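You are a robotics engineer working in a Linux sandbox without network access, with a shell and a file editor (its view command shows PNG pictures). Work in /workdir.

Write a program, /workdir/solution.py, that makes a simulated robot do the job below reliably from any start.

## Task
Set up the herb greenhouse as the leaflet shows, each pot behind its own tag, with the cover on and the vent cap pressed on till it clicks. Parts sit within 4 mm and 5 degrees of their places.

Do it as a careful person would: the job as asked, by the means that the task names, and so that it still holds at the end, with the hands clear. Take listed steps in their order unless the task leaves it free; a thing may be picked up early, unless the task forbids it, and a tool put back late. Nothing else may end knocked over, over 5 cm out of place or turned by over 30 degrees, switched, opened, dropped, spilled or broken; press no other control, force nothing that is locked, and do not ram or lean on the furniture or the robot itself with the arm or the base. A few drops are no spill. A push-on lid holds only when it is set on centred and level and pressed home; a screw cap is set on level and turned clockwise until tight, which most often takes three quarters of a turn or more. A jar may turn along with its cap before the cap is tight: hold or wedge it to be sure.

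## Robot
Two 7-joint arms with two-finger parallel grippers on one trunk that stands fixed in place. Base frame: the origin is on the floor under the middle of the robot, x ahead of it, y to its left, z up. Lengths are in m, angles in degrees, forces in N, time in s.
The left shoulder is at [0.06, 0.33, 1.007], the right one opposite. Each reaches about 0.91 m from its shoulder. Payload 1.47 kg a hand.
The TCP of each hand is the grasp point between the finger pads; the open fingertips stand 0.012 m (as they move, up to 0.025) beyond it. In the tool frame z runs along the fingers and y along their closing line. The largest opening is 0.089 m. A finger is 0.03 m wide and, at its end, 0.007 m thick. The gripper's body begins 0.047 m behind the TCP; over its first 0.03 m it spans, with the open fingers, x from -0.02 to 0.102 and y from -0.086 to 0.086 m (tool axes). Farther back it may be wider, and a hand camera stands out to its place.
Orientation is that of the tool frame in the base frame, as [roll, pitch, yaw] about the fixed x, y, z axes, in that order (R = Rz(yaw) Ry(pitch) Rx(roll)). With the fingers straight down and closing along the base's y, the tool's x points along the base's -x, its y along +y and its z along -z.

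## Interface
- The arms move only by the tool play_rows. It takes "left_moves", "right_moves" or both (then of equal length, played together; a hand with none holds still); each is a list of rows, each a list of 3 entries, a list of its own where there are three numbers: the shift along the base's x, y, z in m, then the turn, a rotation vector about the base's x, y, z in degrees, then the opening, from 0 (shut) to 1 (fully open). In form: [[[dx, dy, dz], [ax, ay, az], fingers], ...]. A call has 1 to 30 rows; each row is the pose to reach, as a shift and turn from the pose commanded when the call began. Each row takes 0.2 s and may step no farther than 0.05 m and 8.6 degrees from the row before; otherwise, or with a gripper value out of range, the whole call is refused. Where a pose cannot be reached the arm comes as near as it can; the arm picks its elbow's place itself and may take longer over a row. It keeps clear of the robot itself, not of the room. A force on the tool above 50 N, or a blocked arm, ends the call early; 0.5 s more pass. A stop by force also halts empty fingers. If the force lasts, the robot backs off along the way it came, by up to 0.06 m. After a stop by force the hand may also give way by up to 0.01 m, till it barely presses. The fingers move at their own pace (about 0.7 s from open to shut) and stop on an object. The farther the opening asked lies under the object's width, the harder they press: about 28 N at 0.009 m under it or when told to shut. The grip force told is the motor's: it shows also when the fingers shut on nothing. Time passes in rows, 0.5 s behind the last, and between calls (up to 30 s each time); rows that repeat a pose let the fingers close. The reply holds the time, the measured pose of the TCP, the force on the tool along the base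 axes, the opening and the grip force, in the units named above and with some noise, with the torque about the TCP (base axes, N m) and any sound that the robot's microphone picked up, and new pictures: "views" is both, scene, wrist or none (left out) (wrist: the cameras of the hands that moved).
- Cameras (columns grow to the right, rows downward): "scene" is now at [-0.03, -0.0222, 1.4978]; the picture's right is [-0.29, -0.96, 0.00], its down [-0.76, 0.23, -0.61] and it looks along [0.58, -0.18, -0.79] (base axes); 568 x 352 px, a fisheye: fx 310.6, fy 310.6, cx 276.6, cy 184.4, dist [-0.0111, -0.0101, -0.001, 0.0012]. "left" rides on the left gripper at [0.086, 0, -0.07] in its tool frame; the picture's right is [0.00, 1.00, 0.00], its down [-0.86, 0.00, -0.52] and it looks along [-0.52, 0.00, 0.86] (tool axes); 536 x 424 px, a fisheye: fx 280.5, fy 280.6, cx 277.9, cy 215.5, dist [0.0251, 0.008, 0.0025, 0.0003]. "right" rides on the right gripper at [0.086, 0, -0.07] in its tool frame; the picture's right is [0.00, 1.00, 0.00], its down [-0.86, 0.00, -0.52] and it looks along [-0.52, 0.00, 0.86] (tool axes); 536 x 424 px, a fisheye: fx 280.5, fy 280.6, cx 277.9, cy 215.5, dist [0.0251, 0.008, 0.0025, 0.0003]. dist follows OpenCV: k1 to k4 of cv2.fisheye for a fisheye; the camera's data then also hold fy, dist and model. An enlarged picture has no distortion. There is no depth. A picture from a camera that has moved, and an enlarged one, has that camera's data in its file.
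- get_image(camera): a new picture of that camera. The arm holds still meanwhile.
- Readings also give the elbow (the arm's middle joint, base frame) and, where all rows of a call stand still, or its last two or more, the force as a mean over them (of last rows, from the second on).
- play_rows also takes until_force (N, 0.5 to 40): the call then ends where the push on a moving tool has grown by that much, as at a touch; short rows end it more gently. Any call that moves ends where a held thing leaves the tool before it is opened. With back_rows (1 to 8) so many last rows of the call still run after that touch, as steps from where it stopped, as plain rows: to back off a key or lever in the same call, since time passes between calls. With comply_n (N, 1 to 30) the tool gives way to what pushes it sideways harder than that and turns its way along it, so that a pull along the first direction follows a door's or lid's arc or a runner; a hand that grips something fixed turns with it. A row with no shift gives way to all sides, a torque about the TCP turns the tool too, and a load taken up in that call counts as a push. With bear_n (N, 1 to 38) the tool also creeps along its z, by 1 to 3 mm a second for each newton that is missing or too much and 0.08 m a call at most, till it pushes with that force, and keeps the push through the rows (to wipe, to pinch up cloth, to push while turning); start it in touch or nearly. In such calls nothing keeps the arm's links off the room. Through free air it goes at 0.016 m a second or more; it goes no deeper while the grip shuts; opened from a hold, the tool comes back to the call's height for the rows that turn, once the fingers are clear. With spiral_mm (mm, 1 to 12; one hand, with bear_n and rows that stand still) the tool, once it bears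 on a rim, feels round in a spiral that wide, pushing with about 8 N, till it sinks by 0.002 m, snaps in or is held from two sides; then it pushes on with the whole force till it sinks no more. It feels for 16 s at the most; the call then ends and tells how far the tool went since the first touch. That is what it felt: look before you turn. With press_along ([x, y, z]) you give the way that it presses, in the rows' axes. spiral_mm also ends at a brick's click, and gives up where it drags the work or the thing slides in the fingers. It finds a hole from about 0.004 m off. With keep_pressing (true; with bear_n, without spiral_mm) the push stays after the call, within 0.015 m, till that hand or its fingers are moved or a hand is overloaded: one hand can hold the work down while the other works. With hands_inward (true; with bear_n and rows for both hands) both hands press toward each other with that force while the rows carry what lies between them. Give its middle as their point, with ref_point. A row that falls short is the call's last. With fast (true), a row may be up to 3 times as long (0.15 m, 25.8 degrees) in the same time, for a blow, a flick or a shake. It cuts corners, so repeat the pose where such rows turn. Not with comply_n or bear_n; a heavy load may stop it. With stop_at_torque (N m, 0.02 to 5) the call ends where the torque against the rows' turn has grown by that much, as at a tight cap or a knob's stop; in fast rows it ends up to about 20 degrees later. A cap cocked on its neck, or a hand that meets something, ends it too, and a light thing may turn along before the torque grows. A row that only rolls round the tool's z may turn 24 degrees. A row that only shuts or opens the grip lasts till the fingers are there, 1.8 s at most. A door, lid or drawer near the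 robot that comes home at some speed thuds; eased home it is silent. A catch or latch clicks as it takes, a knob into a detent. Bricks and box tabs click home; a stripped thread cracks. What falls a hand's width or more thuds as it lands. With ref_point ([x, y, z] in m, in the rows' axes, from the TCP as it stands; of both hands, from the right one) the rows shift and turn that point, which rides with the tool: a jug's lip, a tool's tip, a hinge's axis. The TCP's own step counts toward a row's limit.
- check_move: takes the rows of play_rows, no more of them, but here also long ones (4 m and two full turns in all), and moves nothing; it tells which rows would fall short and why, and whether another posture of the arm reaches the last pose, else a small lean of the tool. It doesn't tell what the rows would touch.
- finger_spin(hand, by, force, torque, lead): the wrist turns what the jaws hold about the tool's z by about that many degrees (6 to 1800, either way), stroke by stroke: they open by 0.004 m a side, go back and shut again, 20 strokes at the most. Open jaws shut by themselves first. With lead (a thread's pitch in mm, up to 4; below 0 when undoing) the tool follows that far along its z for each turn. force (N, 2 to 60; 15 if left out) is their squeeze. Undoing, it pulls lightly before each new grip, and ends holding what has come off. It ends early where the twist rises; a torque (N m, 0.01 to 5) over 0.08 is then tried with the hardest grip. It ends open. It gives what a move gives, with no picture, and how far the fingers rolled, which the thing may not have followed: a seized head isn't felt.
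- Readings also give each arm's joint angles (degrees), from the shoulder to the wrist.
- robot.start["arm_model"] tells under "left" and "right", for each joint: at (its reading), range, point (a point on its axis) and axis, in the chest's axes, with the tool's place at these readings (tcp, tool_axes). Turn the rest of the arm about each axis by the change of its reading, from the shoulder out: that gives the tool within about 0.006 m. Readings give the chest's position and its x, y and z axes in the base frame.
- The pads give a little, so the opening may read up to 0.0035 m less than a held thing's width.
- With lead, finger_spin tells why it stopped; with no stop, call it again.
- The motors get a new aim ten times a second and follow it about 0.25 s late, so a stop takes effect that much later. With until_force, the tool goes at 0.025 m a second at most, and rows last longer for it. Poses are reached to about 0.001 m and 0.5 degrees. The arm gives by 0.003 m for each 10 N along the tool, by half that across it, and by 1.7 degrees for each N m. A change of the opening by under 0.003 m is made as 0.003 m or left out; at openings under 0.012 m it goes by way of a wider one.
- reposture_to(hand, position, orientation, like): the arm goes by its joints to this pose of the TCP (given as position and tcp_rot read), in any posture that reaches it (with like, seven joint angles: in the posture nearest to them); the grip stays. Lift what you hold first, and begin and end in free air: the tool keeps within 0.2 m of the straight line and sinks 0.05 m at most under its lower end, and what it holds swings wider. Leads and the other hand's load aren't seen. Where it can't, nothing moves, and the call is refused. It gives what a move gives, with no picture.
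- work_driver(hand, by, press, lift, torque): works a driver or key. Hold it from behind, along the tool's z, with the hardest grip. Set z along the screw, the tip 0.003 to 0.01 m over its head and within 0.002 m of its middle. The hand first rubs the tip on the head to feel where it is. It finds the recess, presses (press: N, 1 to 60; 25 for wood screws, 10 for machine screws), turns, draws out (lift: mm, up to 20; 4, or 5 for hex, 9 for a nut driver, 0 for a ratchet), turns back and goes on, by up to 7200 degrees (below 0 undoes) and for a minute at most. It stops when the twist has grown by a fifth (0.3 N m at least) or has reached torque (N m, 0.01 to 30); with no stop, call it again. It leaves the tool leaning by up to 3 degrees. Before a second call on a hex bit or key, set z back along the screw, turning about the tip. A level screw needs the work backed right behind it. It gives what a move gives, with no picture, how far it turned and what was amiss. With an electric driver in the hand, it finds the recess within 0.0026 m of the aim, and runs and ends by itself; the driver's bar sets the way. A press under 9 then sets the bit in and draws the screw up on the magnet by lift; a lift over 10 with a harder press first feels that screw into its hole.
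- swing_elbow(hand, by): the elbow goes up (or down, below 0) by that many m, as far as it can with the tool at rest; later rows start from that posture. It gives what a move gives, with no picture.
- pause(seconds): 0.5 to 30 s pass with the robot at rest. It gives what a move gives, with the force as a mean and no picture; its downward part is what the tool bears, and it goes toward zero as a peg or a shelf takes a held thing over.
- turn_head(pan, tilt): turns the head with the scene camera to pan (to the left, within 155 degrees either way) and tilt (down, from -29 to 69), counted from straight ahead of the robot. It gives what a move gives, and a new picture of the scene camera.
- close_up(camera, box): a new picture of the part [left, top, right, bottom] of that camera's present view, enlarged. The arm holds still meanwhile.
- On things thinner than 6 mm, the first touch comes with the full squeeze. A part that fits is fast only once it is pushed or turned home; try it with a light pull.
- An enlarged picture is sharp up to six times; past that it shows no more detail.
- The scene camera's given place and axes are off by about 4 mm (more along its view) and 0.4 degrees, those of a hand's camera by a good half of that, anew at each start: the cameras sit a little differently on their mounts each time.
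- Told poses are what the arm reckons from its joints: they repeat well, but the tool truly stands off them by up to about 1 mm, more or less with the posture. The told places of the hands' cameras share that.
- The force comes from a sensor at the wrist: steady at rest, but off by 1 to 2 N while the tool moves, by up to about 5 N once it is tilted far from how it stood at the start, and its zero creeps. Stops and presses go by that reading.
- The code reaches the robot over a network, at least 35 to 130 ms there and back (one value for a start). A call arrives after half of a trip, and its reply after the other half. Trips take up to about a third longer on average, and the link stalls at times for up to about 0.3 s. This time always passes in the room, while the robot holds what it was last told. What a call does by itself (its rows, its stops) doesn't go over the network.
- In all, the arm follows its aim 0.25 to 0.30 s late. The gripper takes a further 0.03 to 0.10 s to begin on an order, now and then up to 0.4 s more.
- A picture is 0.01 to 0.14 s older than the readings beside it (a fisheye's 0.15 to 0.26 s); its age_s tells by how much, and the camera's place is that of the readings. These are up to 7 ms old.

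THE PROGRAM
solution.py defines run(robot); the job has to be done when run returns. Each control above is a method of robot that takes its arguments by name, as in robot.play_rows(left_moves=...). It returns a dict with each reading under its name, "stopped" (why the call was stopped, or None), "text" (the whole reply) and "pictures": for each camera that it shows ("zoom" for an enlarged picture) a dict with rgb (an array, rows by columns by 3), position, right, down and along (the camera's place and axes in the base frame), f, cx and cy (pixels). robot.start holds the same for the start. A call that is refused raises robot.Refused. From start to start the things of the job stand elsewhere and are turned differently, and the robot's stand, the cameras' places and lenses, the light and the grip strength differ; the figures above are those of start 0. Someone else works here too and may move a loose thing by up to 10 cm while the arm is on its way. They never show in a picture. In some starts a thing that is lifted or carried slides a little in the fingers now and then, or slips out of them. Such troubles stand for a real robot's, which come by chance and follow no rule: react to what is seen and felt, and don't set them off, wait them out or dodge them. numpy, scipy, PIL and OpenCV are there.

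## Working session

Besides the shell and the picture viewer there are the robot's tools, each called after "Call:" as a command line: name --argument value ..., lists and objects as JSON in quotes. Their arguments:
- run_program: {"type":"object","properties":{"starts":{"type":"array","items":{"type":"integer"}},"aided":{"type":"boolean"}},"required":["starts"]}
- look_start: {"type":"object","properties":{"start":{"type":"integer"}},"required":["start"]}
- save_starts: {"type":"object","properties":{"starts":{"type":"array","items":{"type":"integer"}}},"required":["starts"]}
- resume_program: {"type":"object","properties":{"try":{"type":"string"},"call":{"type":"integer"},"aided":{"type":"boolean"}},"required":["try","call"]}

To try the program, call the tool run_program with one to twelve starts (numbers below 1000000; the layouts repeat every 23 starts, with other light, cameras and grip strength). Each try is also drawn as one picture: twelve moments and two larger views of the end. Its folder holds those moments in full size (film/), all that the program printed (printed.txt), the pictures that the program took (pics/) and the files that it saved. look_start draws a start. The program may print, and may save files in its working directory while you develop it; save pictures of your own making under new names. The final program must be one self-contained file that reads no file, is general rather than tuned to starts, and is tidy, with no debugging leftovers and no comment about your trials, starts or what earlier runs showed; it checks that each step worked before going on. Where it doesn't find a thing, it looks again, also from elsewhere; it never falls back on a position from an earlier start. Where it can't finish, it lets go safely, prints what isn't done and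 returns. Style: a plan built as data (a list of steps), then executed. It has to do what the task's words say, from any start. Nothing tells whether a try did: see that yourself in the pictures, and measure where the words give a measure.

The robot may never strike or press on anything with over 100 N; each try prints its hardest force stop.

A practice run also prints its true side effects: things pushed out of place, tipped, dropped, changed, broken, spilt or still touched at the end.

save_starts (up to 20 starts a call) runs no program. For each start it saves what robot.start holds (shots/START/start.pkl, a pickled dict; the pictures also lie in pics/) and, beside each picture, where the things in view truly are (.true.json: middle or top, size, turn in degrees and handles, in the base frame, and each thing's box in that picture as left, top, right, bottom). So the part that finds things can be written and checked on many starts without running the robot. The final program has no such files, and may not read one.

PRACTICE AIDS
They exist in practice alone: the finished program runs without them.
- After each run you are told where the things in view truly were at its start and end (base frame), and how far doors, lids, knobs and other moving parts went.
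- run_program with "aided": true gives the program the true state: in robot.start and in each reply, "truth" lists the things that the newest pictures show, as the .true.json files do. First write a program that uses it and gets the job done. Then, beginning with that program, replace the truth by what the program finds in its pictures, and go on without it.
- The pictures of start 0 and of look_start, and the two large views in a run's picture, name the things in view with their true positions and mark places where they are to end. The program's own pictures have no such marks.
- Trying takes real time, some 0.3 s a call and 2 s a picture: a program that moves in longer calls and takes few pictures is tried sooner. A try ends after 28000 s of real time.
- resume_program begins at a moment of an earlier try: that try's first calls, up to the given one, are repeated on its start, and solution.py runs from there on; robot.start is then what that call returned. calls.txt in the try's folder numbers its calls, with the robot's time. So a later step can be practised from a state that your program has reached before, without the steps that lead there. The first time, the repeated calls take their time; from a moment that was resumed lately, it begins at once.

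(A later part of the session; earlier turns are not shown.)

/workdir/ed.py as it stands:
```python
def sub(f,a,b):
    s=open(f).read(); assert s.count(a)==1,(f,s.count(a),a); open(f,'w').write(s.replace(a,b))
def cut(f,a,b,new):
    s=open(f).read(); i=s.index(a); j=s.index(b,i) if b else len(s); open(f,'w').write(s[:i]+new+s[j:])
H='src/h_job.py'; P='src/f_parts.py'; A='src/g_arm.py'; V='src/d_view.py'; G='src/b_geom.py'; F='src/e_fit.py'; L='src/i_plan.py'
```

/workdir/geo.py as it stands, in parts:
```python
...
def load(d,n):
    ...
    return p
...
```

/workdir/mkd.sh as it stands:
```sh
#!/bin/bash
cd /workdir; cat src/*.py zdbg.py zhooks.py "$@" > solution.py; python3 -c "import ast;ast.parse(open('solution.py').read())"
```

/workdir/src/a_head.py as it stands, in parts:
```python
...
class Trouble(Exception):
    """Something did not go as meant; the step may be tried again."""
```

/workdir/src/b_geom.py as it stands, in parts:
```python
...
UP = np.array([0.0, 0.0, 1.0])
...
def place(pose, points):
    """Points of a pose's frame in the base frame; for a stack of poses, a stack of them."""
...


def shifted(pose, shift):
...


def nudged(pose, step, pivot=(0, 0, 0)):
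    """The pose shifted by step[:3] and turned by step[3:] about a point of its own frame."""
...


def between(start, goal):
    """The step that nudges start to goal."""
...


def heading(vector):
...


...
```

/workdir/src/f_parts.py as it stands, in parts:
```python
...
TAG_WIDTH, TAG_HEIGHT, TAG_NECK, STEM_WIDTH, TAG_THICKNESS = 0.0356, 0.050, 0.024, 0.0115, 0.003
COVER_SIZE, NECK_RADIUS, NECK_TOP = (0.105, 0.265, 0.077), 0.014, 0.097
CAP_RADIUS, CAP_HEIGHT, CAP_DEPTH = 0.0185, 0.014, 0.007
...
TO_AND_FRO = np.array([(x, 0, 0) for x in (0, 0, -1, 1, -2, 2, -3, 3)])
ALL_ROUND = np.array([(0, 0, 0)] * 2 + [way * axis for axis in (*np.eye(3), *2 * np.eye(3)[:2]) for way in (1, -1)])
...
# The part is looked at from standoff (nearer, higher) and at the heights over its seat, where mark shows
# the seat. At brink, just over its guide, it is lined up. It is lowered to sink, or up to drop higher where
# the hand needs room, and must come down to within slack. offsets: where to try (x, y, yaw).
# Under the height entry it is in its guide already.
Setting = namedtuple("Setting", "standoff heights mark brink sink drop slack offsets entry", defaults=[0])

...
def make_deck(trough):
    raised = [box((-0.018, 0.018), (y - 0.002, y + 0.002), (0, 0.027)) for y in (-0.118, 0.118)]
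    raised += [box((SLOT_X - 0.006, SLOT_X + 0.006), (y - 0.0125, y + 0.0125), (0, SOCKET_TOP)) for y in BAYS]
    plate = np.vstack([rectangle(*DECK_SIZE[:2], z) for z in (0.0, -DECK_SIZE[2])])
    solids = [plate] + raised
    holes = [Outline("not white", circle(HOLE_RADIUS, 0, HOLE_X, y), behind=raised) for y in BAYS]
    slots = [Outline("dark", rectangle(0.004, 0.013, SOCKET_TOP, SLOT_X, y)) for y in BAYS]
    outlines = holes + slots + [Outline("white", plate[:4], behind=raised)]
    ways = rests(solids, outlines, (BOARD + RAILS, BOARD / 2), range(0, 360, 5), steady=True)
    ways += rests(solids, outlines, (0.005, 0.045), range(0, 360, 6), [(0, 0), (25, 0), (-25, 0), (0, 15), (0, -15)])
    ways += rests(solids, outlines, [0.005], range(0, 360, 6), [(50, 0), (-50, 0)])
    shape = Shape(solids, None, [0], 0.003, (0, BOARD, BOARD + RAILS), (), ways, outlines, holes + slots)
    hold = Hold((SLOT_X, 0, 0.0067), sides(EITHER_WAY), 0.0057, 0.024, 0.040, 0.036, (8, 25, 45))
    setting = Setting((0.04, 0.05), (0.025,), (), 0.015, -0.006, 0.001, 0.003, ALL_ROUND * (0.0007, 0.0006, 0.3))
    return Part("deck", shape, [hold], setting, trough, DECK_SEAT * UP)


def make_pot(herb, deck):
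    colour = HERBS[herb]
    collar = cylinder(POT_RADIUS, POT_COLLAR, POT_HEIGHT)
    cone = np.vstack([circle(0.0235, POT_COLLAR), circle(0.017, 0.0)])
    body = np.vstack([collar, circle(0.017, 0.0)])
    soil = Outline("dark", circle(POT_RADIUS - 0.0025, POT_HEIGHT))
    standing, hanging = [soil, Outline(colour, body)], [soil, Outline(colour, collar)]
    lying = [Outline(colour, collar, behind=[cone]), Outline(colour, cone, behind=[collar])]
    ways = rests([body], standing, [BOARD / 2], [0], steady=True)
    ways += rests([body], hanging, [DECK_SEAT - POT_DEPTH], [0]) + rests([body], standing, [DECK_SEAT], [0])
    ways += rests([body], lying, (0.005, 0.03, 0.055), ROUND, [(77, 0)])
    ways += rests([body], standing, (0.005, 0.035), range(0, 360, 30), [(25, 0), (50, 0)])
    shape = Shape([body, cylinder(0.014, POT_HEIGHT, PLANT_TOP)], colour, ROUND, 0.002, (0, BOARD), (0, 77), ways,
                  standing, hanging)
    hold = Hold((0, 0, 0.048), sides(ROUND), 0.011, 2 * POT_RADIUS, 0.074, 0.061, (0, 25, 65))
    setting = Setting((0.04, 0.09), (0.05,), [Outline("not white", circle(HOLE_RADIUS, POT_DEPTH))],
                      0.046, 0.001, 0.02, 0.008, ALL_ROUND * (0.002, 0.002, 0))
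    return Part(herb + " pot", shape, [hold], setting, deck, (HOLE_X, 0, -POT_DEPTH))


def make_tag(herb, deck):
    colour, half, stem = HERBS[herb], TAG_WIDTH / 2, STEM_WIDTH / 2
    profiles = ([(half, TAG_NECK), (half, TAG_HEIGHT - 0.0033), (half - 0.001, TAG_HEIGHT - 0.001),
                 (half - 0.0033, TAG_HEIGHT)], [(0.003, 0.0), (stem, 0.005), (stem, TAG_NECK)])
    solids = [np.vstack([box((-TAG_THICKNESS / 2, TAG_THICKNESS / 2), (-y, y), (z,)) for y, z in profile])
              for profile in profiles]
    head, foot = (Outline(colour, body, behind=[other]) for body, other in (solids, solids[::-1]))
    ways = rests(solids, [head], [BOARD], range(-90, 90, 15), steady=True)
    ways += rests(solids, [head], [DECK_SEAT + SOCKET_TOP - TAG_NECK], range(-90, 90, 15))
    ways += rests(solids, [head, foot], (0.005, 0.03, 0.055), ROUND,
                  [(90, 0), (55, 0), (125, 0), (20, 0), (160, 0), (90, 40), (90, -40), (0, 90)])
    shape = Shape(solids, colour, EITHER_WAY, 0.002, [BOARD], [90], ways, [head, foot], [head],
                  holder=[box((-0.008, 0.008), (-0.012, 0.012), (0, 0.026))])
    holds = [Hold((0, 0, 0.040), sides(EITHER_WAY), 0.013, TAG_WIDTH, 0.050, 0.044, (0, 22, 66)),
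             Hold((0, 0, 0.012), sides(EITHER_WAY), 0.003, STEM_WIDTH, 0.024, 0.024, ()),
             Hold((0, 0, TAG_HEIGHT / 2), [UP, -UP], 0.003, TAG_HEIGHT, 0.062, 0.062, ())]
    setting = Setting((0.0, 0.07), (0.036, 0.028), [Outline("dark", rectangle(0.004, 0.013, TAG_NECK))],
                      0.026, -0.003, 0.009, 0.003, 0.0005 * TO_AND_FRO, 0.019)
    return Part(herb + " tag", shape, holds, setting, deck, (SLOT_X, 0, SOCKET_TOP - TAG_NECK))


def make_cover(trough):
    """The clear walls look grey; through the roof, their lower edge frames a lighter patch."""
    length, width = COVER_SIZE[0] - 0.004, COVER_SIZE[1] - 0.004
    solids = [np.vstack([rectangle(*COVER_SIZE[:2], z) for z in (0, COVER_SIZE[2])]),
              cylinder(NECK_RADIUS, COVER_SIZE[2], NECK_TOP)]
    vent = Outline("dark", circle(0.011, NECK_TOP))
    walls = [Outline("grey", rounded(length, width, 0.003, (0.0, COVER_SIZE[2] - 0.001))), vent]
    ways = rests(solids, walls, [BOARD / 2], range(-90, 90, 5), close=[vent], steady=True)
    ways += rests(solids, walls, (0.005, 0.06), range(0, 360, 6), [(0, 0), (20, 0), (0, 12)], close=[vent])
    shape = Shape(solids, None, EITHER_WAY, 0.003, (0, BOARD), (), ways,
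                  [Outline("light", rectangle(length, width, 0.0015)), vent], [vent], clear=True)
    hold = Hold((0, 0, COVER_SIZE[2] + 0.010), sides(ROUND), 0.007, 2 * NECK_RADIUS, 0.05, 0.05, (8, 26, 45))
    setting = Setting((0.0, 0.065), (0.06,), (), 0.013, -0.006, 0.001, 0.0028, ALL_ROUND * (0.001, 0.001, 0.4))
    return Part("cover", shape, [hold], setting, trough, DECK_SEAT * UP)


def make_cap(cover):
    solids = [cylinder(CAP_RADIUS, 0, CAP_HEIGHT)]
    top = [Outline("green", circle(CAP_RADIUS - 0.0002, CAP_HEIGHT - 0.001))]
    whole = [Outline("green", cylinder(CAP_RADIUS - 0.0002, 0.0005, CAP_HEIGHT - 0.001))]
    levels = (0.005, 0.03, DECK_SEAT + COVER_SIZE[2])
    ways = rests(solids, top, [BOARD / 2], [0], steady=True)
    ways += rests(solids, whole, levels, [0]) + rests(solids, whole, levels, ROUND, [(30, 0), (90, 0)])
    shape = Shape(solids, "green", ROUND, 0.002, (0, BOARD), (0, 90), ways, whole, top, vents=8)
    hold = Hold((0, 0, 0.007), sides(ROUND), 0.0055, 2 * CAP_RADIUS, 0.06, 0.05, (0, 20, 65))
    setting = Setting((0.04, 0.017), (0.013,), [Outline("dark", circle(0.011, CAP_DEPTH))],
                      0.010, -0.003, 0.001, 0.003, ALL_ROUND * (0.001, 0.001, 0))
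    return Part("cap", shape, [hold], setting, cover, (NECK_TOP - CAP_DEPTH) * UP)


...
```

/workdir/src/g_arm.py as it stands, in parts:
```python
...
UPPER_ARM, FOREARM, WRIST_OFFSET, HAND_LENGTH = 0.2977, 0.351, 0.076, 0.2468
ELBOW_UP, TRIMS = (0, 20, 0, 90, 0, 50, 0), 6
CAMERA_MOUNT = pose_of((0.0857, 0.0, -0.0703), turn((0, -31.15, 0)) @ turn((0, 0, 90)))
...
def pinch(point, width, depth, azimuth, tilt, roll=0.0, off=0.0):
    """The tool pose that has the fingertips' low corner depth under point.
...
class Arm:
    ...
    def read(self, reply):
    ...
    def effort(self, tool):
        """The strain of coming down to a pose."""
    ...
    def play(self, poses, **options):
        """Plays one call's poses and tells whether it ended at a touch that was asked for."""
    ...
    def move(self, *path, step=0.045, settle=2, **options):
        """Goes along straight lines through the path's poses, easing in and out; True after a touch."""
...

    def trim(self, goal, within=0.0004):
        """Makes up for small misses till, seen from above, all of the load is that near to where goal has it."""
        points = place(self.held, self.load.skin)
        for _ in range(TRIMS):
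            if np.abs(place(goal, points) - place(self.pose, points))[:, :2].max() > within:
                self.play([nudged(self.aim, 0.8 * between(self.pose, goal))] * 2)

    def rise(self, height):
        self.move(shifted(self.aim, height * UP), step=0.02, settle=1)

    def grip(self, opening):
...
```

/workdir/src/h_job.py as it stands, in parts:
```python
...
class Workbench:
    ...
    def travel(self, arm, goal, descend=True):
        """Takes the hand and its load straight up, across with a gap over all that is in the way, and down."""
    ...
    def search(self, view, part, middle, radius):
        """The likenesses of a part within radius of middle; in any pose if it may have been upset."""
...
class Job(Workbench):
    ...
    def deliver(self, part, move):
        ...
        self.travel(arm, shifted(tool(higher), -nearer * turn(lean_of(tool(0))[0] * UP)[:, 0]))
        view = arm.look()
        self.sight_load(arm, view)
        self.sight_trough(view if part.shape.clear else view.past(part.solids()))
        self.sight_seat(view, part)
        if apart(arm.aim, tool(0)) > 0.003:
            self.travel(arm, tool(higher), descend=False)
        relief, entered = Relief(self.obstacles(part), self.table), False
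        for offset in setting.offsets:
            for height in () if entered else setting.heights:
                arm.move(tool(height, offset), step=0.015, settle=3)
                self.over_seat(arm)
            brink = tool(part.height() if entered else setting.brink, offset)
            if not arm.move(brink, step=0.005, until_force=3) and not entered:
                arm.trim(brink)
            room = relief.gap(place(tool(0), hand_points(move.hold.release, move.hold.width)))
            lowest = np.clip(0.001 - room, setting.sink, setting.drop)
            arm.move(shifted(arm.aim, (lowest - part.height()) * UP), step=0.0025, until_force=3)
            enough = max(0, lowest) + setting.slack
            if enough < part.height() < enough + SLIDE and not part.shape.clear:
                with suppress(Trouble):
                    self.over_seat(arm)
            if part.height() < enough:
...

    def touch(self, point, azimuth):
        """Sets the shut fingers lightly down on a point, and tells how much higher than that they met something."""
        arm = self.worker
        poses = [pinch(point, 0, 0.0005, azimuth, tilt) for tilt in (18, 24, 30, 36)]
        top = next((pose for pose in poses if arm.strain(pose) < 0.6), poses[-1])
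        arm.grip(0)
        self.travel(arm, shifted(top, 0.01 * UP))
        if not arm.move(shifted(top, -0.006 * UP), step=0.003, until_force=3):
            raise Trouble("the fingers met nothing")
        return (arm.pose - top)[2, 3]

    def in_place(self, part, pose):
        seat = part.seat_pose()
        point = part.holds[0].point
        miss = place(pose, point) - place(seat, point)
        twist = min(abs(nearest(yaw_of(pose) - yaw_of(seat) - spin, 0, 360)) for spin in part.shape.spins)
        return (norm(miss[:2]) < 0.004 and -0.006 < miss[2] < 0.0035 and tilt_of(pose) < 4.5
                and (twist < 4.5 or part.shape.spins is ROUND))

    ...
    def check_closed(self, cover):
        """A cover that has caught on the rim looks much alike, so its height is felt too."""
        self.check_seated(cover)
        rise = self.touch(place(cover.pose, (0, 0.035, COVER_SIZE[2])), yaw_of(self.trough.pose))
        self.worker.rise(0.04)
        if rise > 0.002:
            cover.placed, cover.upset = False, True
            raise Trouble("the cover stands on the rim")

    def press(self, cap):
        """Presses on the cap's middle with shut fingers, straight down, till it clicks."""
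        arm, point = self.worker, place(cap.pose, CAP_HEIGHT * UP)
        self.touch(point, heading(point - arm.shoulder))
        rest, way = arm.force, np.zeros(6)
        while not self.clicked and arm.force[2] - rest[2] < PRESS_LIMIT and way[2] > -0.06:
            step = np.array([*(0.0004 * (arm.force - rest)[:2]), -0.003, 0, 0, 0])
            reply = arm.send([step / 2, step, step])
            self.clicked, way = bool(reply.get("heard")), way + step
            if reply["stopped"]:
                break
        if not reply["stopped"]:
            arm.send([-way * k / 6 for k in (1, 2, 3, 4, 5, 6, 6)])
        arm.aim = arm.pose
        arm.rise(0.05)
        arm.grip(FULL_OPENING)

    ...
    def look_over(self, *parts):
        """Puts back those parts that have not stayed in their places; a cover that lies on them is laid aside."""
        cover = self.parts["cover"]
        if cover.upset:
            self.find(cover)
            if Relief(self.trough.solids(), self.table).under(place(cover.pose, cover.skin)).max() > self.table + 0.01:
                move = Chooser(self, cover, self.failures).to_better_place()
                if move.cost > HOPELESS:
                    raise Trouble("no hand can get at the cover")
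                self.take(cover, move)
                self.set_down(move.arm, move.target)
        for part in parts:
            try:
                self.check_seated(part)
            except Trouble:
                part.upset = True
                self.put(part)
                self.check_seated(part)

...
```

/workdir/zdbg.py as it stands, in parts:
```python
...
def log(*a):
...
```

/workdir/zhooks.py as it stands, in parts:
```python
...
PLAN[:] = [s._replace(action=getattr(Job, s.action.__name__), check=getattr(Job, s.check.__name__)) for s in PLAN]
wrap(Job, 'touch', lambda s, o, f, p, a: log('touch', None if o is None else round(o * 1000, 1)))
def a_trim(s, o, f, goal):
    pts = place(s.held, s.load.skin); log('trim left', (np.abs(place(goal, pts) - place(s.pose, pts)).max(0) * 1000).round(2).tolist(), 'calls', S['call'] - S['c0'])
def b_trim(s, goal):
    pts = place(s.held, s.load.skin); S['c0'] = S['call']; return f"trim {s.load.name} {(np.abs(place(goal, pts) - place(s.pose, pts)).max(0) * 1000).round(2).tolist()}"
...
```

```bash
cd /workdir; cp -r src old/src5; cat > e.py <<'EOF'
from ed import *
sub(A,'ELBOW_UP, TRIMS = (0, 20, 0, 90, 0, 50, 0), 6','ELBOW_UP, TRIMS = (0, 20, 0, 90, 0, 50, 0), 4')
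cut(A,'    def trim(','    def rise(','''    def trim(self, goal, leeway):
        """Makes up for small misses till all of the load is within leeway (x, y) of where goal has it."""
        points = place(self.held, self.load.skin)
        for _ in range(TRIMS):
            if (np.abs(place(goal, points) - place(self.pose, points))[:, :2] > leeway).any():
                self.play([nudged(self.aim, 0.5 * between(self.pose, goal))] * 2)

''')
sub(P,'''# the seat. At brink, just over its guide, it is lined up. It is lowered to sink, or up to drop higher where
# the hand needs room, and must come down to within slack. offsets: where to try (x, y, yaw).
# Under the height entry it is in its guide already.
Setting = namedtuple("Setting", "standoff heights mark brink sink drop slack offsets entry", defaults=[0])''',
'''# the seat. At brink, just over its guide, it is lined up to within leeway (x, y, yaw). It is lowered to sink,
# or up to drop higher where the hand needs room, and must come down to within slack. tries: where to try,
# in units of leeway. Under the height entry it is in its guide already.
Setting = namedtuple("Setting", "standoff heights mark brink leeway sink drop slack tries entry",
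                     defaults=[ALL_ROUND, 0])''')
sub(P,'0.015, -0.006, 0.001, 0.003, ALL_ROUND * (0.0007, 0.0006, 0.3))','0.015, (0.0007, 0.0006, 0.3), -0.006, 0.001, 0.003)')
sub(P,'0.046, 0.001, 0.02, 0.008, ALL_ROUND * (0.002, 0.002, 0))','0.046, (0.002, 0.002, 0), 0.001, 0.02, 0.008)')
sub(P,'0.026, -0.003, 0.009, 0.003, 0.0005 * TO_AND_FRO, 0.019)','0.026, (0.0005, 0.001, 0), -0.003, 0.009, 0.003, TO_AND_FRO, 0.019)')
sub(P,'0.013, -0.006, 0.001, 0.0028, ALL_ROUND * (0.001, 0.001, 0.4))','0.013, (0.001, 0.001, 0.4), -0.006, 0.001, 0.0028)')
sub(P,'0.010, -0.003, 0.001, 0.003, ALL_ROUND * (0.001, 0.001, 0))','0.010, (0.0008, 0.0008, 0), -0.003, 0.001, 0.003)')
sub(P,'COVER_SIZE, NECK_RADIUS, NECK_TOP = (0.105, 0.265, 0.077), 0.014, 0.097','COVER_SIZE, ROOF, NECK_RADIUS, NECK_TOP = (0.105, 0.265, 0.077), 0.0755, 0.014, 0.097')
sub(H,'for offset in setting.offsets:','for offset in setting.tries * setting.leeway:')
sub(H,'arm.trim(brink)','arm.trim(brink, setting.leeway[:2])')
cut(H,'    def touch(','    def in_place(','''    def touch(self, point):
        """Sets the shut fingers lightly down on a point, and tells how much higher than that they met something."""
        arm = self.worker
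        poses = [pinch(point, 0, 0.0005, heading(point - arm.shoulder), tilt) for tilt in (18, 24, 30, 36)]
        top = next((pose for pose in poses if arm.effort(pose) < 0.6), poses[-1])
        arm.grip(0)
        self.travel(arm, shifted(top, 0.01 * UP))
        if not arm.move(shifted(top, -0.006 * UP), step=0.003, until_force=3):
            raise Trouble("the fingers met nothing")
        return (arm.pose - top)[2, 3]

''')
cut(H,'        rise = self.touch(place(cover.pose','            cover.placed, cover.upset','''        spots = [place(cover.pose, (0, y, ROOF)) for y in (0.035, -0.035)]
        excess = self.touch(min(spots, key=lambda spot: norm(spot - self.worker.shoulder)))
        self.worker.rise(0.04)
        if excess > 0.0018:
''')
sub(H,'''        arm, point = self.worker, place(cap.pose, CAP_HEIGHT * UP)
        self.touch(point, heading(point - arm.shoulder))
''','''        arm = self.worker
        self.touch(place(cap.pose, CAP_HEIGHT * UP))
''')
sub(H,'''        cover = self.parts["cover"]
        if cover.upset:''','''        cover = self.parts["cover"]
        if cover.placed:
            return
        if cover.upset:''')
sub('zhooks.py','lambda s, o, f, p, a: log(\'touch\'','lambda s, o, f, p: log(\'touch\'')
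sub('zhooks.py','def a_trim(s, o, f, goal):','def a_trim(s, o, f, goal, lw):')
sub('zhooks.py','def b_trim(s, goal):','def b_trim(s, goal, lw):')
EOF
python3 e.py; grep -n -A25 "TROUBLE" runs/035_start34/log.txt | head -5; sed -n '/^\[205/,/^\[216/p' runs/035_start34/log.txt | cut -c1-220
```

```text
333:[224 385.7]   TROUBLE in check_seated the chives tag does not sit in its place
334-[224 385.7]  seated chives tag sup 0.18 seen 0.48 moved [ 0.6 -0.1 -0.3  0.   0.   0. ] | err [-0.1  1.1 -0.1] yaw 0.1 true tilt 0
335-[224 385.7]  seated chives tag sup 0.11 seen 0.82 moved [-0.2 -1.3  0.6  0.   0.  -0.1] | err [-0.9 -0.1  0.8] yaw 0.0 true tilt 0
336-[224 385.7]  === PUT chives tag
337-[225 388.0]   . r play 7 [649.9 148.6 932.2] w 0.0884 g 0.0 F [ 0.4 -0.1  0.5] [ 28  42  17  76 -23  35  19]  
[205 356.9]  . r play 12 [716.  105.8 903. ] w 0.028 g 23.1 F [ 0.5 -0.2  0.9] [ 13  51  30  72 -35  29  14] stopped in row 10 (right hand): the force on the tool changed by as mu 
[205 356.9]  let go cover over seat [ 0.6  0.4 -0.9]
[206 358.1]   . r play 2 [716.  105.8 903. ] w 0.05 g 0.2 F [0.5 0.  0.3] [ 13  51  30  72 -35  29  14]  
[207 360.0]   . r play 6 [715.2 105.6 953. ] w 0.05 g 0.1 F [ 0.6 -0.2  0.4] [ 13  48  32  69 -32  35  12]  
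[208 360.0] seated cover sup 1.00 seen 1.00 moved [ 0.5 -0.2  0.3  0.   0.  -0.1] | err [-0.7 -0.8 -0.5] yaw 0.0 true tilt 0
[209 361.6]  . r play 2 [715.1 105.9 952.9] w 0.0 g 18.6 F [ 0.7 -0.2  0.3] [ 13  48  31  69 -32  35  12]  
[210 364.7]  . r play 12 [721.5 143.  908.7] w 0.0 g 18.3 F [ 0.2 -0.2  0.2] [ 44  72 -10  25 -20  61  57]  
[211 367.0]  . r play 10 [721.5 142.7 897.4] w 0.0 g 18.4 F [ 0.3 -0.7  0.7] [ 46  70 -15  32 -16  57  57] stopped in row 8 (right hand): the force on the tool changed by as muc 
[211 367.0] touch -1.2
[212 368.4] . r play 6 [719.7 142.4 923.4] w 0.0 g 19.4 F [ 0.1 -0.2  0. ] [ 45  73 -15  22 -15  63  56]  
[212 368.4] === RECOVER
[213 369.7]  . r play 8 [718.5 140.4 939.2] w 0.0 g 18.8 F [ 0.5 -0.3  0.4] [ 45  72 -16  22 -14  64  55]  
[213 369.7] === LOOK OVER
[214 369.7]  seated basil pot sup 0.96 seen 0.94 moved [ 0.  -2.6  0.7  0.1  0.1 -0.1] | err [-0.1 -0.1  0.4] yaw 0.0 true tilt 0
[216 375.5]   . r play 24 [ 449.4 -527.7 1049.5] w 0.0 g 18.5 F [ 0.2 -0.1  0.2] [ 16 -20 -39 121 -10  66 -19]  
```

```bash
cd /workdir; grep -E "trough|calibrate|seat deck|seated|===" runs/035_start34/log.txt | awk -F'[][]' '$2+0<216' | cut -c1-200 | head -70
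```

```text
[  7   8.1] search trough 0.97 rest 0 [719.6 103.6 740. ] y-8.5 t0.0 | err [ 0.6 -4.4  0. ] yaw -0.5 true tilt 0
[  7   8.1] search trough 0.52 rest 0 [ 695.4 -155.4  740. ] y-89.6 t0.0 | err [ -23.6 -263.4    0. ] yaw -81.6 true tilt 0
[  7   8.1] search trough 0.59 rest 0 [557.3 319.9 740. ] y-0.4 t0.0 | err [-161.7  211.9    0. ] yaw 7.6 true tilt 0
[  7   8.1] search trough 0.46 rest 0 [ 630.9 -426.   740. ] y-90.6 t0.0 | err [ -88.1 -534.     0. ] yaw -82.6 true tilt 0
[ 11  28.8] calibrate 0.90 [-1.4 -2.5  0.9  0.1 -0.  -0. ]
[ 12  28.8] search trough 1.00 rest 0 [718.1 108.6 740. ] y-8.0 t0.0 | err [-0.9  0.6  0. ] yaw -0.0 true tilt 0
[ 30  56.4] === PUT deck
[ 34  69.3]  calibrate 0.87 [ 3.1  1.1 -4.1 -0.1 -0.   0. ]
[ 35  69.3]  search trough 1.00 rest 0 [718.4 108.6 740. ] y-7.9 t0.0 | err [-0.6  0.6  0. ] yaw 0.1 true tilt 0
[ 37  72.6]  calibrate 0.89 [ 3.   0.9 -4.1 -0.1  0.  -0.1]
[ 46  90.7]  trough trough sup 0.91 seen 0.42 moved [-0.1 -0.5  0.   0.   0.  -0.1] | err [-0.8  0.1  0. ] yaw -0.0 true tilt 0
[ 54 102.8] seated deck sup 0.96 seen 1.00 moved [ 0.3  0.8 -1.2 -0.2  0.6  0.1] | err [-0.2  0.5 -0.5] yaw 0.2 true tilt 0
[ 54 102.8] === PUT basil pot
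[ 65 126.8]  trough trough sup 0.91 seen 0.76 moved [0.6 1.4 0.  0.  0.  0.1] | err [-0.1  2.   0. ] yaw 0.1 true tilt 0
[ 65 126.8]  seat deck sup 1.00 seen 0.76 moved [-0.1  0.8  0.   0.   0.   0. ] 
[ 68 131.3]  seat deck sup 1.00 seen 0.11 moved [-0.1 -0.6  0.   0.   0.   0. ] 
[ 78 146.3] seated basil pot sup 1.00 seen 1.00 moved [ 0.2 -2.7  0.1  0.2 -0.4  0.1] | err [-0.8  0.7 -0.2] yaw 0.0 true tilt 0
[ 78 146.3] === PUT chives pot
[ 87 164.0]  trough trough sup 0.97 seen 0.76 moved [ 0.8 -0.4  0.   0.   0.  -0.1] | err [-0.  1.  0.] yaw -0.0 true tilt 0
[ 87 164.0]  seat deck sup 1.00 seen 0.89 moved [-0.5 -2.1  0.   0.   0.   0. ] 
[ 90 168.5]  seat deck sup 1.00 seen 0.24 moved [-0.3 -0.5  0.   0.   0.   0. ] 
[ 97 180.4] seated chives pot sup 0.92 seen 1.00 moved [-0.2  0.6 -0.7  0.2  0.  -0.4] | err [-1.3  0.6 -1. ] yaw 0.0 true tilt 0
[ 97 180.4] === PUT sage pot
[106 198.5]  trough trough sup 0.90 seen 0.74 moved [ 0.7  1.6  0.   0.   0.  -0.1] | err [-0.6  1.   0. ] yaw -0.0 true tilt 0
[106 198.5]  seat deck sup 1.00 seen 0.86 moved [-0.7 -0.5  0.   0.   0.   0. ] 
[109 203.0]  seat deck sup 0.89 seen 0.27 moved [ 0.2 -0.3  0.   0.   0.   0. ] 
[120 219.2] seated sage pot sup 0.96 seen 1.00 moved [ 0.  -0.  -0.3  0.1 -0.1  0.2] | err [-0.6 -0.7 -0.6] yaw 0.0 true tilt 0
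[120 219.2] === PUT basil tag
[129 236.2]  trough trough sup 0.91 seen 0.91 moved [1.5 2.2 0.  0.  0.  0. ] | err [-0.5  1.   0. ] yaw 0.1 true tilt 0
[129 236.2]  seat deck sup 1.00 seen 1.00 moved [0.7 0.1 0.  0.  0.  0. ] 
[131 238.7]  seat deck sup 1.00 seen 1.00 moved [-0.4 -0.5  0.   0.   0.   0. ] 
[133 240.8]  seat deck sup 0.97 seen 0.59 moved [0.2 0.2 0.  0.  0.  0. ] 
[144 255.7] seated basil tag sup 0.75 seen 0.87 moved [-0.  -0.1 -1.7  0.   0.   0.2] | err [-1.2 -0.4 -1.5] yaw 0.2 true tilt 0
[144 255.7] === PUT chives tag
[153 272.1]  trough trough sup 0.99 seen 0.92 moved [ 0.9  1.5  0.   0.   0.  -0. ] | err [-0.6  0.2  0. ] yaw 0.1 true tilt 0
[153 272.1]  seat deck sup 1.00 seen 1.00 moved [0.4 0.5 0.  0.  0.  0. ] 
[155 274.5]  seat deck sup 1.00 seen 0.66 moved [-0.3 -0.5  0.   0.   0.   0. ] 
[157 276.6]  seat deck sup 0.88 seen 0.60 moved [-0.1  0.   0.   0.   0.   0. ] 
[162 285.1] seated chives tag sup 0.72 seen 0.87 moved [ 0.3  0.4 -2.2  0.   0.  -0. ] | err [-0.6 -0.2 -2. ] yaw 0.1 true tilt 0
[162 285.1] === PUT sage tag
[171 303.0]  trough trough sup 0.97 seen 0.90 moved [ 0.7  2.6  0.   0.   0.  -0.1] | err [-0.7  1.2  0. ] yaw 0.0 true tilt 0
[171 303.0]  seat deck sup 1.00 seen 1.00 moved [0.2 0.5 0.  0.  0.  0. ] 
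[173 305.6]  seat deck sup 0.98 seen 1.00 moved [ 0.  -0.2  0.   0.   0.   0. ] 
[175 307.6]  seat deck sup 0.85 seen 0.61 moved [ 0.  -0.2  0.   0.   0.   0. ] 
[180 316.2] seated sage tag sup 0.82 seen 0.87 moved [ 0.2  0.  -1.6  0.   0.  -0.4] | err [-1.2  0.4 -1.4] yaw -0.3 true tilt 0
[180 316.2] === LOOK OVER
[181 316.2]  seated basil pot sup 0.78 seen 1.00 moved [ 0.5 -0.5 -0.4  0.   0.1  0.2] | err [-0.7  0.4 -0.7] yaw 0.0 true tilt 0
[182 316.2]  seated chives pot sup 0.90 seen 1.00 moved [ 0.1  0.1 -0.3 -0.1  0.1  0. ] | err [-0.8 -0.1 -0.6] yaw 0.0 true tilt 0
[183 316.2]  seated sage pot sup 1.00 seen 1.00 moved [-0.7 -0.1  0.   0.1  0.   0. ] | err [-1.4 -0.7 -0.3] yaw 0.0 true tilt 0
[184 316.2]  seated basil tag sup 0.97 seen 0.82 moved [ 0.1  0.6 -1.2  0.   0.   0.7] | err [-0.9  0.5 -1. ] yaw 0.8 true tilt 0
[185 316.2]  seated chives tag sup 0.88 seen 0.85 moved [-0.4  2.  -4.3  0.   0.  -0. ] | err [-2.2  1.6 -4.1] yaw 0.0 true tilt 0
[186 316.2]  seated sage tag sup 0.87 seen 0.87 moved [ 0.2 -0.2 -1.3  0.   0.  -0.4] | err [-1.3  0.1 -1.1] yaw -0.3 true tilt 0
[186 316.2] === PUT cover
[190 328.2]  calibrate 0.99 [ 3.   0.9 -4.2 -0.1  0.  -0.1]
[191 328.2]  search trough 1.00 rest 0 [718.8 108.4 740. ] y-7.9 t0.0 | err [-0.2  0.4  0. ] yaw 0.1 true tilt 0
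[200 347.3]   search trough 0.41 rest 0 [749.4 197.9 740. ] y-8.8 t0.0 | err [30.4 89.9  0. ] yaw -0.8 true tilt 0
[200 347.3]  trough trough sup 0.68 seen 0.71 moved [ 0.1  0.   0.   0.   0.  -0. ] | err [-0.1  0.5  0. ] yaw 0.1 true tilt 0
[208 360.0] seated cover sup 1.00 seen 1.00 moved [ 0.5 -0.2  0.3  0.   0.  -0.1] | err [-0.7 -0.8 -0.5] yaw 0.0 true tilt 0
[212 368.4] === RECOVER
[213 369.7] === LOOK OVER
[214 369.7]  seated basil pot sup 0.96 seen 0.94 moved [ 0.  -2.6  0.7  0.1  0.1 -0.1] | err [-0.1 -0.1  0.4] yaw 0.0 true tilt 0
```

```bash
cd /workdir; ./mkd.sh; cat > st.py <<'EOF'
import sys,glob,re
for d in sorted(glob.glob(f'runs/{sys.argv[1]}_*'), key=lambda s:int(s.split('start')[1])):
    try: L=open(d+'/log.txt').read().splitlines()
    except Exception as e: print(d,'no log'); continue
    tr=[l for l in L if 'TROUBLE' in l]
    touch=[l.split()[-1] for l in L if ' touch ' in l]
    trims={}
    for l in L:
        m=re.search(r'trim (deck|cover|cap|\w+ (?:pot|tag)) ',l)
        if m: trims[m[1]]=trims.get(m[1],0)+1
    print(d.split('_')[1], L[-1][:12], 'touch',touch, 'multi',{k:v for k,v in trims.items() if v>1}, 'heard',[l.split('HEARD')[1].strip() for l in L if 'HEARD' in l])
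    seen=set()
    for l in tr:
        k=l[:11]
        if k not in seen: print('    ',re.sub(r'\s+',' ',l)[:130])
        seen.add(k)
EOF
python3 st.py 035 | cut -c1-200 | head -40
```

```text
start29 [256 418.0]  touch ['-2.0', '-0.1'] multi {} heard ['snap']
start30 [245 411.5]  touch ['-1.0', '0.6'] multi {} heard ['snap']
start32 [255 431.5]  touch ['-1.7', '-0.5'] multi {} heard ['snap']
start34 [461 830.6]  touch ['-1.2', '-1.2', '-1.1', '-1.2', '0.3'] multi {} heard ['snap']
     [224 385.7] TROUBLE in check_seated the chives tag does not sit in its place
     [232 397.6] TROUBLE in put no hand can get at the chives tag
     [242 411.3] TROUBLE in check_seated the chives tag does not sit in its place
     [283 486.6] TROUBLE in check_seated the chives tag does not sit in its place
     [291 499.1] TROUBLE in put no hand can get at the chives tag
     [301 512.9] TROUBLE in check_seated the chives tag does not sit in its place
     [342 588.0] TROUBLE in check_seated the chives tag does not sit in its place
     [350 600.3] TROUBLE in put no hand can get at the chives tag
     [355 610.5] TROUBLE in check_seated the chives pot does not sit in its place
     [373 634.2] TROUBLE in check_seated the chives tag does not sit in its place
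start46 [266 473.9]  touch ['-1.6', '-1.3'] multi {'cap': 2} heard ['snap']
start47 [277 458.0]  touch ['-1.3', '0.5'] multi {'deck': 2, 'cover': 3} heard ['snap']
```

Call:
run_program --starts '[48,49,50,51,52,53,54,55]' --aided true

```text
start 48: the program ran to its end; ended at 401 s after 233 calls; force stops 0; side effects: none; picture: runs/036_start48/film.png
truly, at the start (base frame, m): herb trough middle [0.693, 0.056, 0.771], turned -100.0 degrees; pot deck middle [0.706, -0.203, 0.777], turned -2.0 degrees; basil pot middle [0.675, 0.29, 0.789], turned -90.0 degrees; basil tag middle [0.765, 0.39, 0.775], turned -90.0 degrees; chives pot middle [0.76, 0.275, 0.789], turned -4.0 degrees; chives tag middle [0.635, 0.39, 0.775], turned -90.0 degrees; sage pot middle [0.585, 0.29, 0.789], turned 10.0 degrees; sage tag middle [0.7, 0.39, 0.775], turned -90.0 degrees; clear cover middle [0.702, -0.334, 0.798], turned -2.0 degrees; vent cap middle [0.575, 0.39, 0.757], turned -90.0 degrees; right herb greenhouse board middle [0.704, -0.268, 0.751], turned -92.0 degrees; left herb greenhouse board middle [0.69, 0.335, 0.758], turned -90.0 degrees
truly, at the end (base frame, m): herb trough middle [0.693, 0.055, 0.771], turned -100.0 degrees; pot deck middle [0.694, 0.056, 0.805], turned -99.0 degrees; basil pot middle [0.721, 0.131, 0.793], turned -100.0 degrees; basil tag middle [0.672, 0.139, 0.807], turned -99.0 degrees; chives pot middle [0.707, 0.054, 0.793], turned 2.0 degrees; chives tag middle [0.659, 0.062, 0.807], turned -99.0 degrees; sage pot middle [0.695, -0.022, 0.793], turned 0.0 degrees; sage tag middle [0.646, -0.015, 0.807], turned -100.0 degrees; clear cover middle [0.694, 0.056, 0.842], turned 80.0 degrees; vent cap middle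 [0.694, 0.056, 0.889], turned -100.0 degrees; left herb greenhouse board middle [0.69, 0.335, 0.758], turned -90.0 degrees
The greenhouse is set up.
calls 233 time 401.1

start 49: the program ran to its end; ended at 451 s after 270 calls; force stops 0; side effects: none; picture: runs/036_start49/film.png
truly, at the start (base frame, m): herb trough middle [0.696, -0.007, 0.771], turned -101.0 degrees; pot deck middle [0.676, -0.257, 0.777], turned 4.0 degrees; basil pot middle [0.677, 0.241, 0.789], turned -92.0 degrees; basil tag middle [0.771, 0.338, 0.775], turned -92.0 degrees; chives pot middle [0.767, 0.238, 0.789], turned -42.0 degrees; chives tag middle [0.641, 0.342, 0.775], turned -92.0 degrees; sage pot middle [0.587, 0.244, 0.789], turned 8.0 degrees; sage tag middle [0.706, 0.34, 0.775], turned -92.0 degrees; clear cover middle [0.684, -0.388, 0.798], turned 4.0 degrees; vent cap middle [0.58, 0.344, 0.757], turned -92.0 degrees; right herb greenhouse board middle [0.68, -0.322, 0.751], turned -86.0 degrees
truly, at the end (base frame, m): herb trough middle [0.696, -0.006, 0.771], turned -101.0 degrees; pot deck middle [0.696, -0.007, 0.805], turned -100.0 degrees; basil pot middle [0.724, 0.068, 0.793], turned -101.0 degrees; basil tag middle [0.675, 0.076, 0.807], turned -101.0 degrees; chives pot middle [0.71, -0.009, 0.793], turned -37.0 degrees; chives tag middle [0.661, 0.0, 0.807], turned -101.0 degrees; sage pot middle [0.696, -0.086, 0.793], turned -3.0 degrees; sage tag middle [0.646, -0.077, 0.807], turned -101.0 degrees; clear cover middle [0.697, -0.006, 0.842], turned 79.0 degrees; vent cap middle [0.697, -0.006, 0.889], turned -86.0 degrees; right herb greenhouse board middle [0.68, -0.322, 0.751], turned -86.0 degrees
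The greenhouse is set up.
calls 270 time 451.1

start 50: the program ran to its end; ended at 399 s after 234 calls; force stops 0; side effects: none; picture: runs/036_start50/film.png
truly, at the start (base frame, m): herb trough middle [0.704, -0.011, 0.771], turned -91.0 degrees; pot deck middle [0.701, -0.259, 0.777], turned -7.0 degrees; basil pot middle [0.682, 0.243, 0.789], turned -85.0 degrees; basil tag middle [0.764, 0.35, 0.775], turned -85.0 degrees; chives pot middle [0.771, 0.25, 0.789], turned -35.0 degrees; chives tag middle [0.634, 0.339, 0.775], turned -85.0 degrees; sage pot middle [0.577, 0.226, 0.789], turned 135.0 degrees; sage tag middle [0.699, 0.345, 0.775], turned -85.0 degrees; clear cover middle [0.685, -0.389, 0.798], turned -7.0 degrees; vent cap middle [0.574, 0.335, 0.757], turned -85.0 degrees; right herb greenhouse board middle [0.693, -0.324, 0.751], turned -97.0 degrees; left herb greenhouse board middle [0.693, 0.289, 0.758], turned -85.0 degrees
truly, at the end (base frame, m): herb trough middle [0.704, -0.011, 0.771], turned -91.0 degrees; pot deck middle [0.705, -0.011, 0.805], turned -91.0 degrees; basil pot middle [0.72, 0.066, 0.793], turned -90.0 degrees; basil tag middle [0.671, 0.068, 0.807], turned -91.0 degrees; chives pot middle [0.719, -0.011, 0.793], turned -36.0 degrees; chives tag middle [0.67, -0.011, 0.807], turned -91.0 degrees; sage pot middle [0.718, -0.089, 0.793], turned 134.0 degrees; sage tag middle [0.668, -0.087, 0.807], turned -91.0 degrees; clear cover middle [0.705, -0.01, 0.842], turned 89.0 degrees; vent cap middle [0.705, -0.01, 0.889], turned -69.0 degrees; right herb greenhouse board middle [0.693, -0.324, 0.751], turned -97.0 degrees
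The greenhouse is set up.
calls 234 time 399.1

start 51: the program ran to its end; ended at 406 s after 228 calls; force stops 0; side effects: none; picture: runs/036_start51/film.png
truly, at the start (base frame, m): herb trough middle [0.706, 0.112, 0.771], turned -84.0 degrees; pot deck middle [0.696, -0.153, 0.777], turned -3.0 degrees; basil pot middle [0.675, 0.34, 0.789], turned -90.0 degrees; basil tag middle [0.765, 0.44, 0.775], turned -90.0 degrees; chives pot middle [0.75, 0.338, 0.789], turned -91.0 degrees; chives tag middle [0.635, 0.44, 0.775], turned -90.0 degrees; sage pot middle [0.585, 0.34, 0.789], turned 10.0 degrees; sage tag middle [0.7, 0.44, 0.775], turned -90.0 degrees; clear cover middle [0.69, -0.284, 0.798], turned -3.0 degrees; vent cap middle [0.575, 0.44, 0.757], turned -90.0 degrees; left herb greenhouse board middle [0.69, 0.385, 0.758], turned -90.0 degrees; right herb greenhouse board middle [0.693, -0.218, 0.751], turned -93.0 degrees
truly, at the end (base frame, m): herb trough middle [0.706, 0.112, 0.771], turned -84.0 degrees; pot deck middle [0.707, 0.112, 0.805], turned -84.0 degrees; basil pot middle [0.713, 0.191, 0.793], turned -85.0 degrees; basil tag middle [0.664, 0.186, 0.807], turned -84.0 degrees; chives pot middle [0.721, 0.114, 0.793], turned -84.0 degrees; chives tag middle [0.672, 0.108, 0.807], turned -84.0 degrees; sage pot middle [0.73, 0.036, 0.793], turned 4.0 degrees; sage tag middle [0.68, 0.031, 0.807], turned -84.0 degrees; clear cover middle [0.707, 0.112, 0.843], turned 96.0 degrees; vent cap middle [0.707, 0.112, 0.889], turned -70.0 degrees; left herb greenhouse board middle [0.69, 0.385, 0.758], turned -90.0 degrees
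The greenhouse is set up.
calls 228 time 406.4

start 52: the program ran to its end; ended at 433 s after 236 calls; force stops 0; side effects: none; picture: runs/036_start52/film.png
truly, at the start (base frame, m): herb trough middle [0.696, -0.005, 0.771], turned -91.0 degrees; pot deck middle [0.669, -0.236, 0.777], turned 2.0 degrees; basil pot middle [0.675, 0.24, 0.789], turned -90.0 degrees; basil tag middle [0.766, 0.34, 0.775], turned -90.0 degrees; chives pot middle [0.765, 0.24, 0.789], turned -40.0 degrees; chives tag middle [0.636, 0.34, 0.775], turned -90.0 degrees; sage pot middle [0.601, 0.229, 0.789], turned 81.0 degrees; sage tag middle [0.701, 0.34, 0.775], turned -90.0 degrees; clear cover middle [0.674, -0.367, 0.798], turned 2.0 degrees; vent cap middle [0.575, 0.34, 0.757], turned -90.0 degrees; right herb greenhouse board middle [0.671, -0.301, 0.751], turned -88.0 degrees
truly, at the end (base frame, m): herb trough middle [0.696, -0.005, 0.771], turned -91.0 degrees; pot deck middle [0.697, -0.004, 0.805], turned -91.0 degrees; basil pot middle [0.713, 0.074, 0.793], turned -166.0 degrees; basil tag middle [0.662, 0.074, 0.807], turned -91.0 degrees; chives pot middle [0.711, -0.004, 0.793], turned -41.0 degrees; chives tag middle [0.662, -0.003, 0.807], turned -91.0 degrees; sage pot middle [0.711, -0.082, 0.793], turned 80.0 degrees; sage tag middle [0.661, -0.082, 0.807], turned -91.0 degrees; clear cover middle [0.696, -0.004, 0.842], turned 90.0 degrees; vent cap middle [0.696, -0.004, 0.889], turned -91.0 degrees; right herb greenhouse board middle [0.671, -0.301, 0.751], turned -88.0 degrees
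The greenhouse is set up.
calls 236 time 432.7

start 53: the program ran to its end; ended at 402 s after 228 calls; force stops 0; side effects: none; picture: runs/036_start53/film.png
truly, at the start (base frame, m): herb trough middle [0.709, -0.002, 0.771], turned -100.0 degrees; pot deck middle [0.699, -0.239, 0.777], turned -1.0 degrees; basil pot middle [0.673, 0.243, 0.789], turned -89.0 degrees; basil tag middle [0.761, 0.345, 0.775], turned -89.0 degrees; chives pot middle [0.763, 0.245, 0.789], turned -39.0 degrees; chives tag middle [0.632, 0.342, 0.775], turned -89.0 degrees; sage pot middle [0.598, 0.236, 0.789], turned 26.0 degrees; sage tag middle [0.697, 0.344, 0.775], turned -89.0 degrees; clear cover middle [0.696, -0.37, 0.798], turned -1.0 degrees; vent cap middle [0.571, 0.341, 0.757], turned -89.0 degrees
truly, at the end (base frame, m): herb trough middle [0.709, -0.002, 0.771], turned -100.0 degrees; pot deck middle [0.71, -0.003, 0.805], turned -100.0 degrees; basil pot middle [0.739, 0.071, 0.793], turned 169.0 degrees; basil tag middle [0.689, 0.081, 0.807], turned -101.0 degrees; chives pot middle [0.725, -0.005, 0.793], turned -37.0 degrees; chives tag middle [0.675, 0.004, 0.807], turned -100.0 degrees; sage pot middle [0.71, -0.083, 0.793], turned 14.0 degrees; sage tag middle [0.661, -0.073, 0.807], turned -101.0 degrees; clear cover middle [0.71, -0.002, 0.842], turned 79.0 degrees; vent cap middle [0.71, -0.002, 0.889], turned -67.0 degrees
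The greenhouse is set up.
calls 228 time 401.9

start 54: the program ran to its end; ended at 453 s after 252 calls; force stops 0; side effects: none; picture: runs/036_start54/film.png
truly, at the start (base frame, m): herb trough middle [0.73, -0.014, 0.771], turned -85.0 degrees; pot deck middle [0.674, -0.248, 0.777], turned -1.0 degrees; basil pot middle [0.675, 0.24, 0.789], turned -90.0 degrees; basil tag middle [0.766, 0.34, 0.775], turned -90.0 degrees; chives pot middle [0.765, 0.24, 0.789], turned -40.0 degrees; chives tag middle [0.636, 0.34, 0.775], turned -90.0 degrees; sage pot middle [0.567, 0.224, 0.789], turned -36.0 degrees; sage tag middle [0.701, 0.34, 0.775], turned -90.0 degrees; clear cover middle [0.671, -0.379, 0.798], turned -1.0 degrees; vent cap middle [0.575, 0.34, 0.757], turned -90.0 degrees
truly, at the end (base frame, m): herb trough middle [0.73, -0.014, 0.771], turned -85.0 degrees; pot deck middle [0.731, -0.014, 0.805], turned -85.0 degrees; basil pot middle [0.739, 0.066, 0.793], turned -70.0 degrees; basil tag middle [0.689, 0.061, 0.807], turned -85.0 degrees; chives pot middle [0.746, -0.012, 0.793], turned -36.0 degrees; chives tag middle [0.696, -0.017, 0.807], turned -85.0 degrees; sage pot middle [0.752, -0.09, 0.793], turned -54.0 degrees; sage tag middle [0.702, -0.095, 0.807], turned -85.0 degrees; clear cover middle [0.73, -0.013, 0.842], turned 95.0 degrees; vent cap middle [0.73, -0.013, 0.889], turned -72.0 degrees; right herb greenhouse board middle [0.672, -0.313, 0.751], turned -91.0 degrees
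hang the sage pot in its hole: the sage pot slipped out of the fingers
The greenhouse is set up.
calls 252 time 453.0

start 55: the program ran to its end; ended at 416 s after 231 calls; force stops 0; side effects: none; picture: runs/036_start55/film.png
truly, at the start (base frame, m): herb trough middle [0.725, 0.092, 0.771], turned -82.0 degrees; pot deck middle [0.693, -0.152, 0.777], turned 2.0 degrees; basil pot middle [0.669, 0.338, 0.789], turned -88.0 degrees; basil tag middle [0.755, 0.441, 0.775], turned -88.0 degrees; chives pot middle [0.771, 0.329, 0.789], turned -146.0 degrees; chives tag middle [0.625, 0.436, 0.775], turned -88.0 degrees; sage pot middle [0.579, 0.334, 0.789], turned 12.0 degrees; sage tag middle [0.69, 0.439, 0.775], turned -88.0 degrees; clear cover middle [0.698, -0.283, 0.798], turned 2.0 degrees; vent cap middle [0.575, 0.418, 0.757], turned -61.0 degrees; left herb greenhouse board middle [0.682, 0.383, 0.758], turned -88.0 degrees; right herb greenhouse board middle [0.695, -0.217, 0.751], turned -88.0 degrees
truly, at the end (base frame, m): herb trough middle [0.725, 0.092, 0.771], turned -82.0 degrees; pot deck middle [0.726, 0.092, 0.805], turned -82.0 degrees; basil pot middle [0.728, 0.172, 0.793], turned -98.0 degrees; basil tag middle [0.679, 0.164, 0.807], turned -82.0 degrees; chives pot middle [0.739, 0.094, 0.793], turned -151.0 degrees; chives tag middle [0.69, 0.087, 0.807], turned -82.0 degrees; sage pot middle [0.75, 0.016, 0.793], turned 23.0 degrees; sage tag middle [0.701, 0.01, 0.807], turned -82.0 degrees; clear cover middle [0.726, 0.093, 0.842], turned 98.0 degrees; vent cap middle [0.726, 0.093, 0.889], turned -144.0 degrees; left herb greenhouse board middle [0.682, 0.383, 0.758], turned -88.0 degrees
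The greenhouse is set up.
calls 231 time 416.1
```

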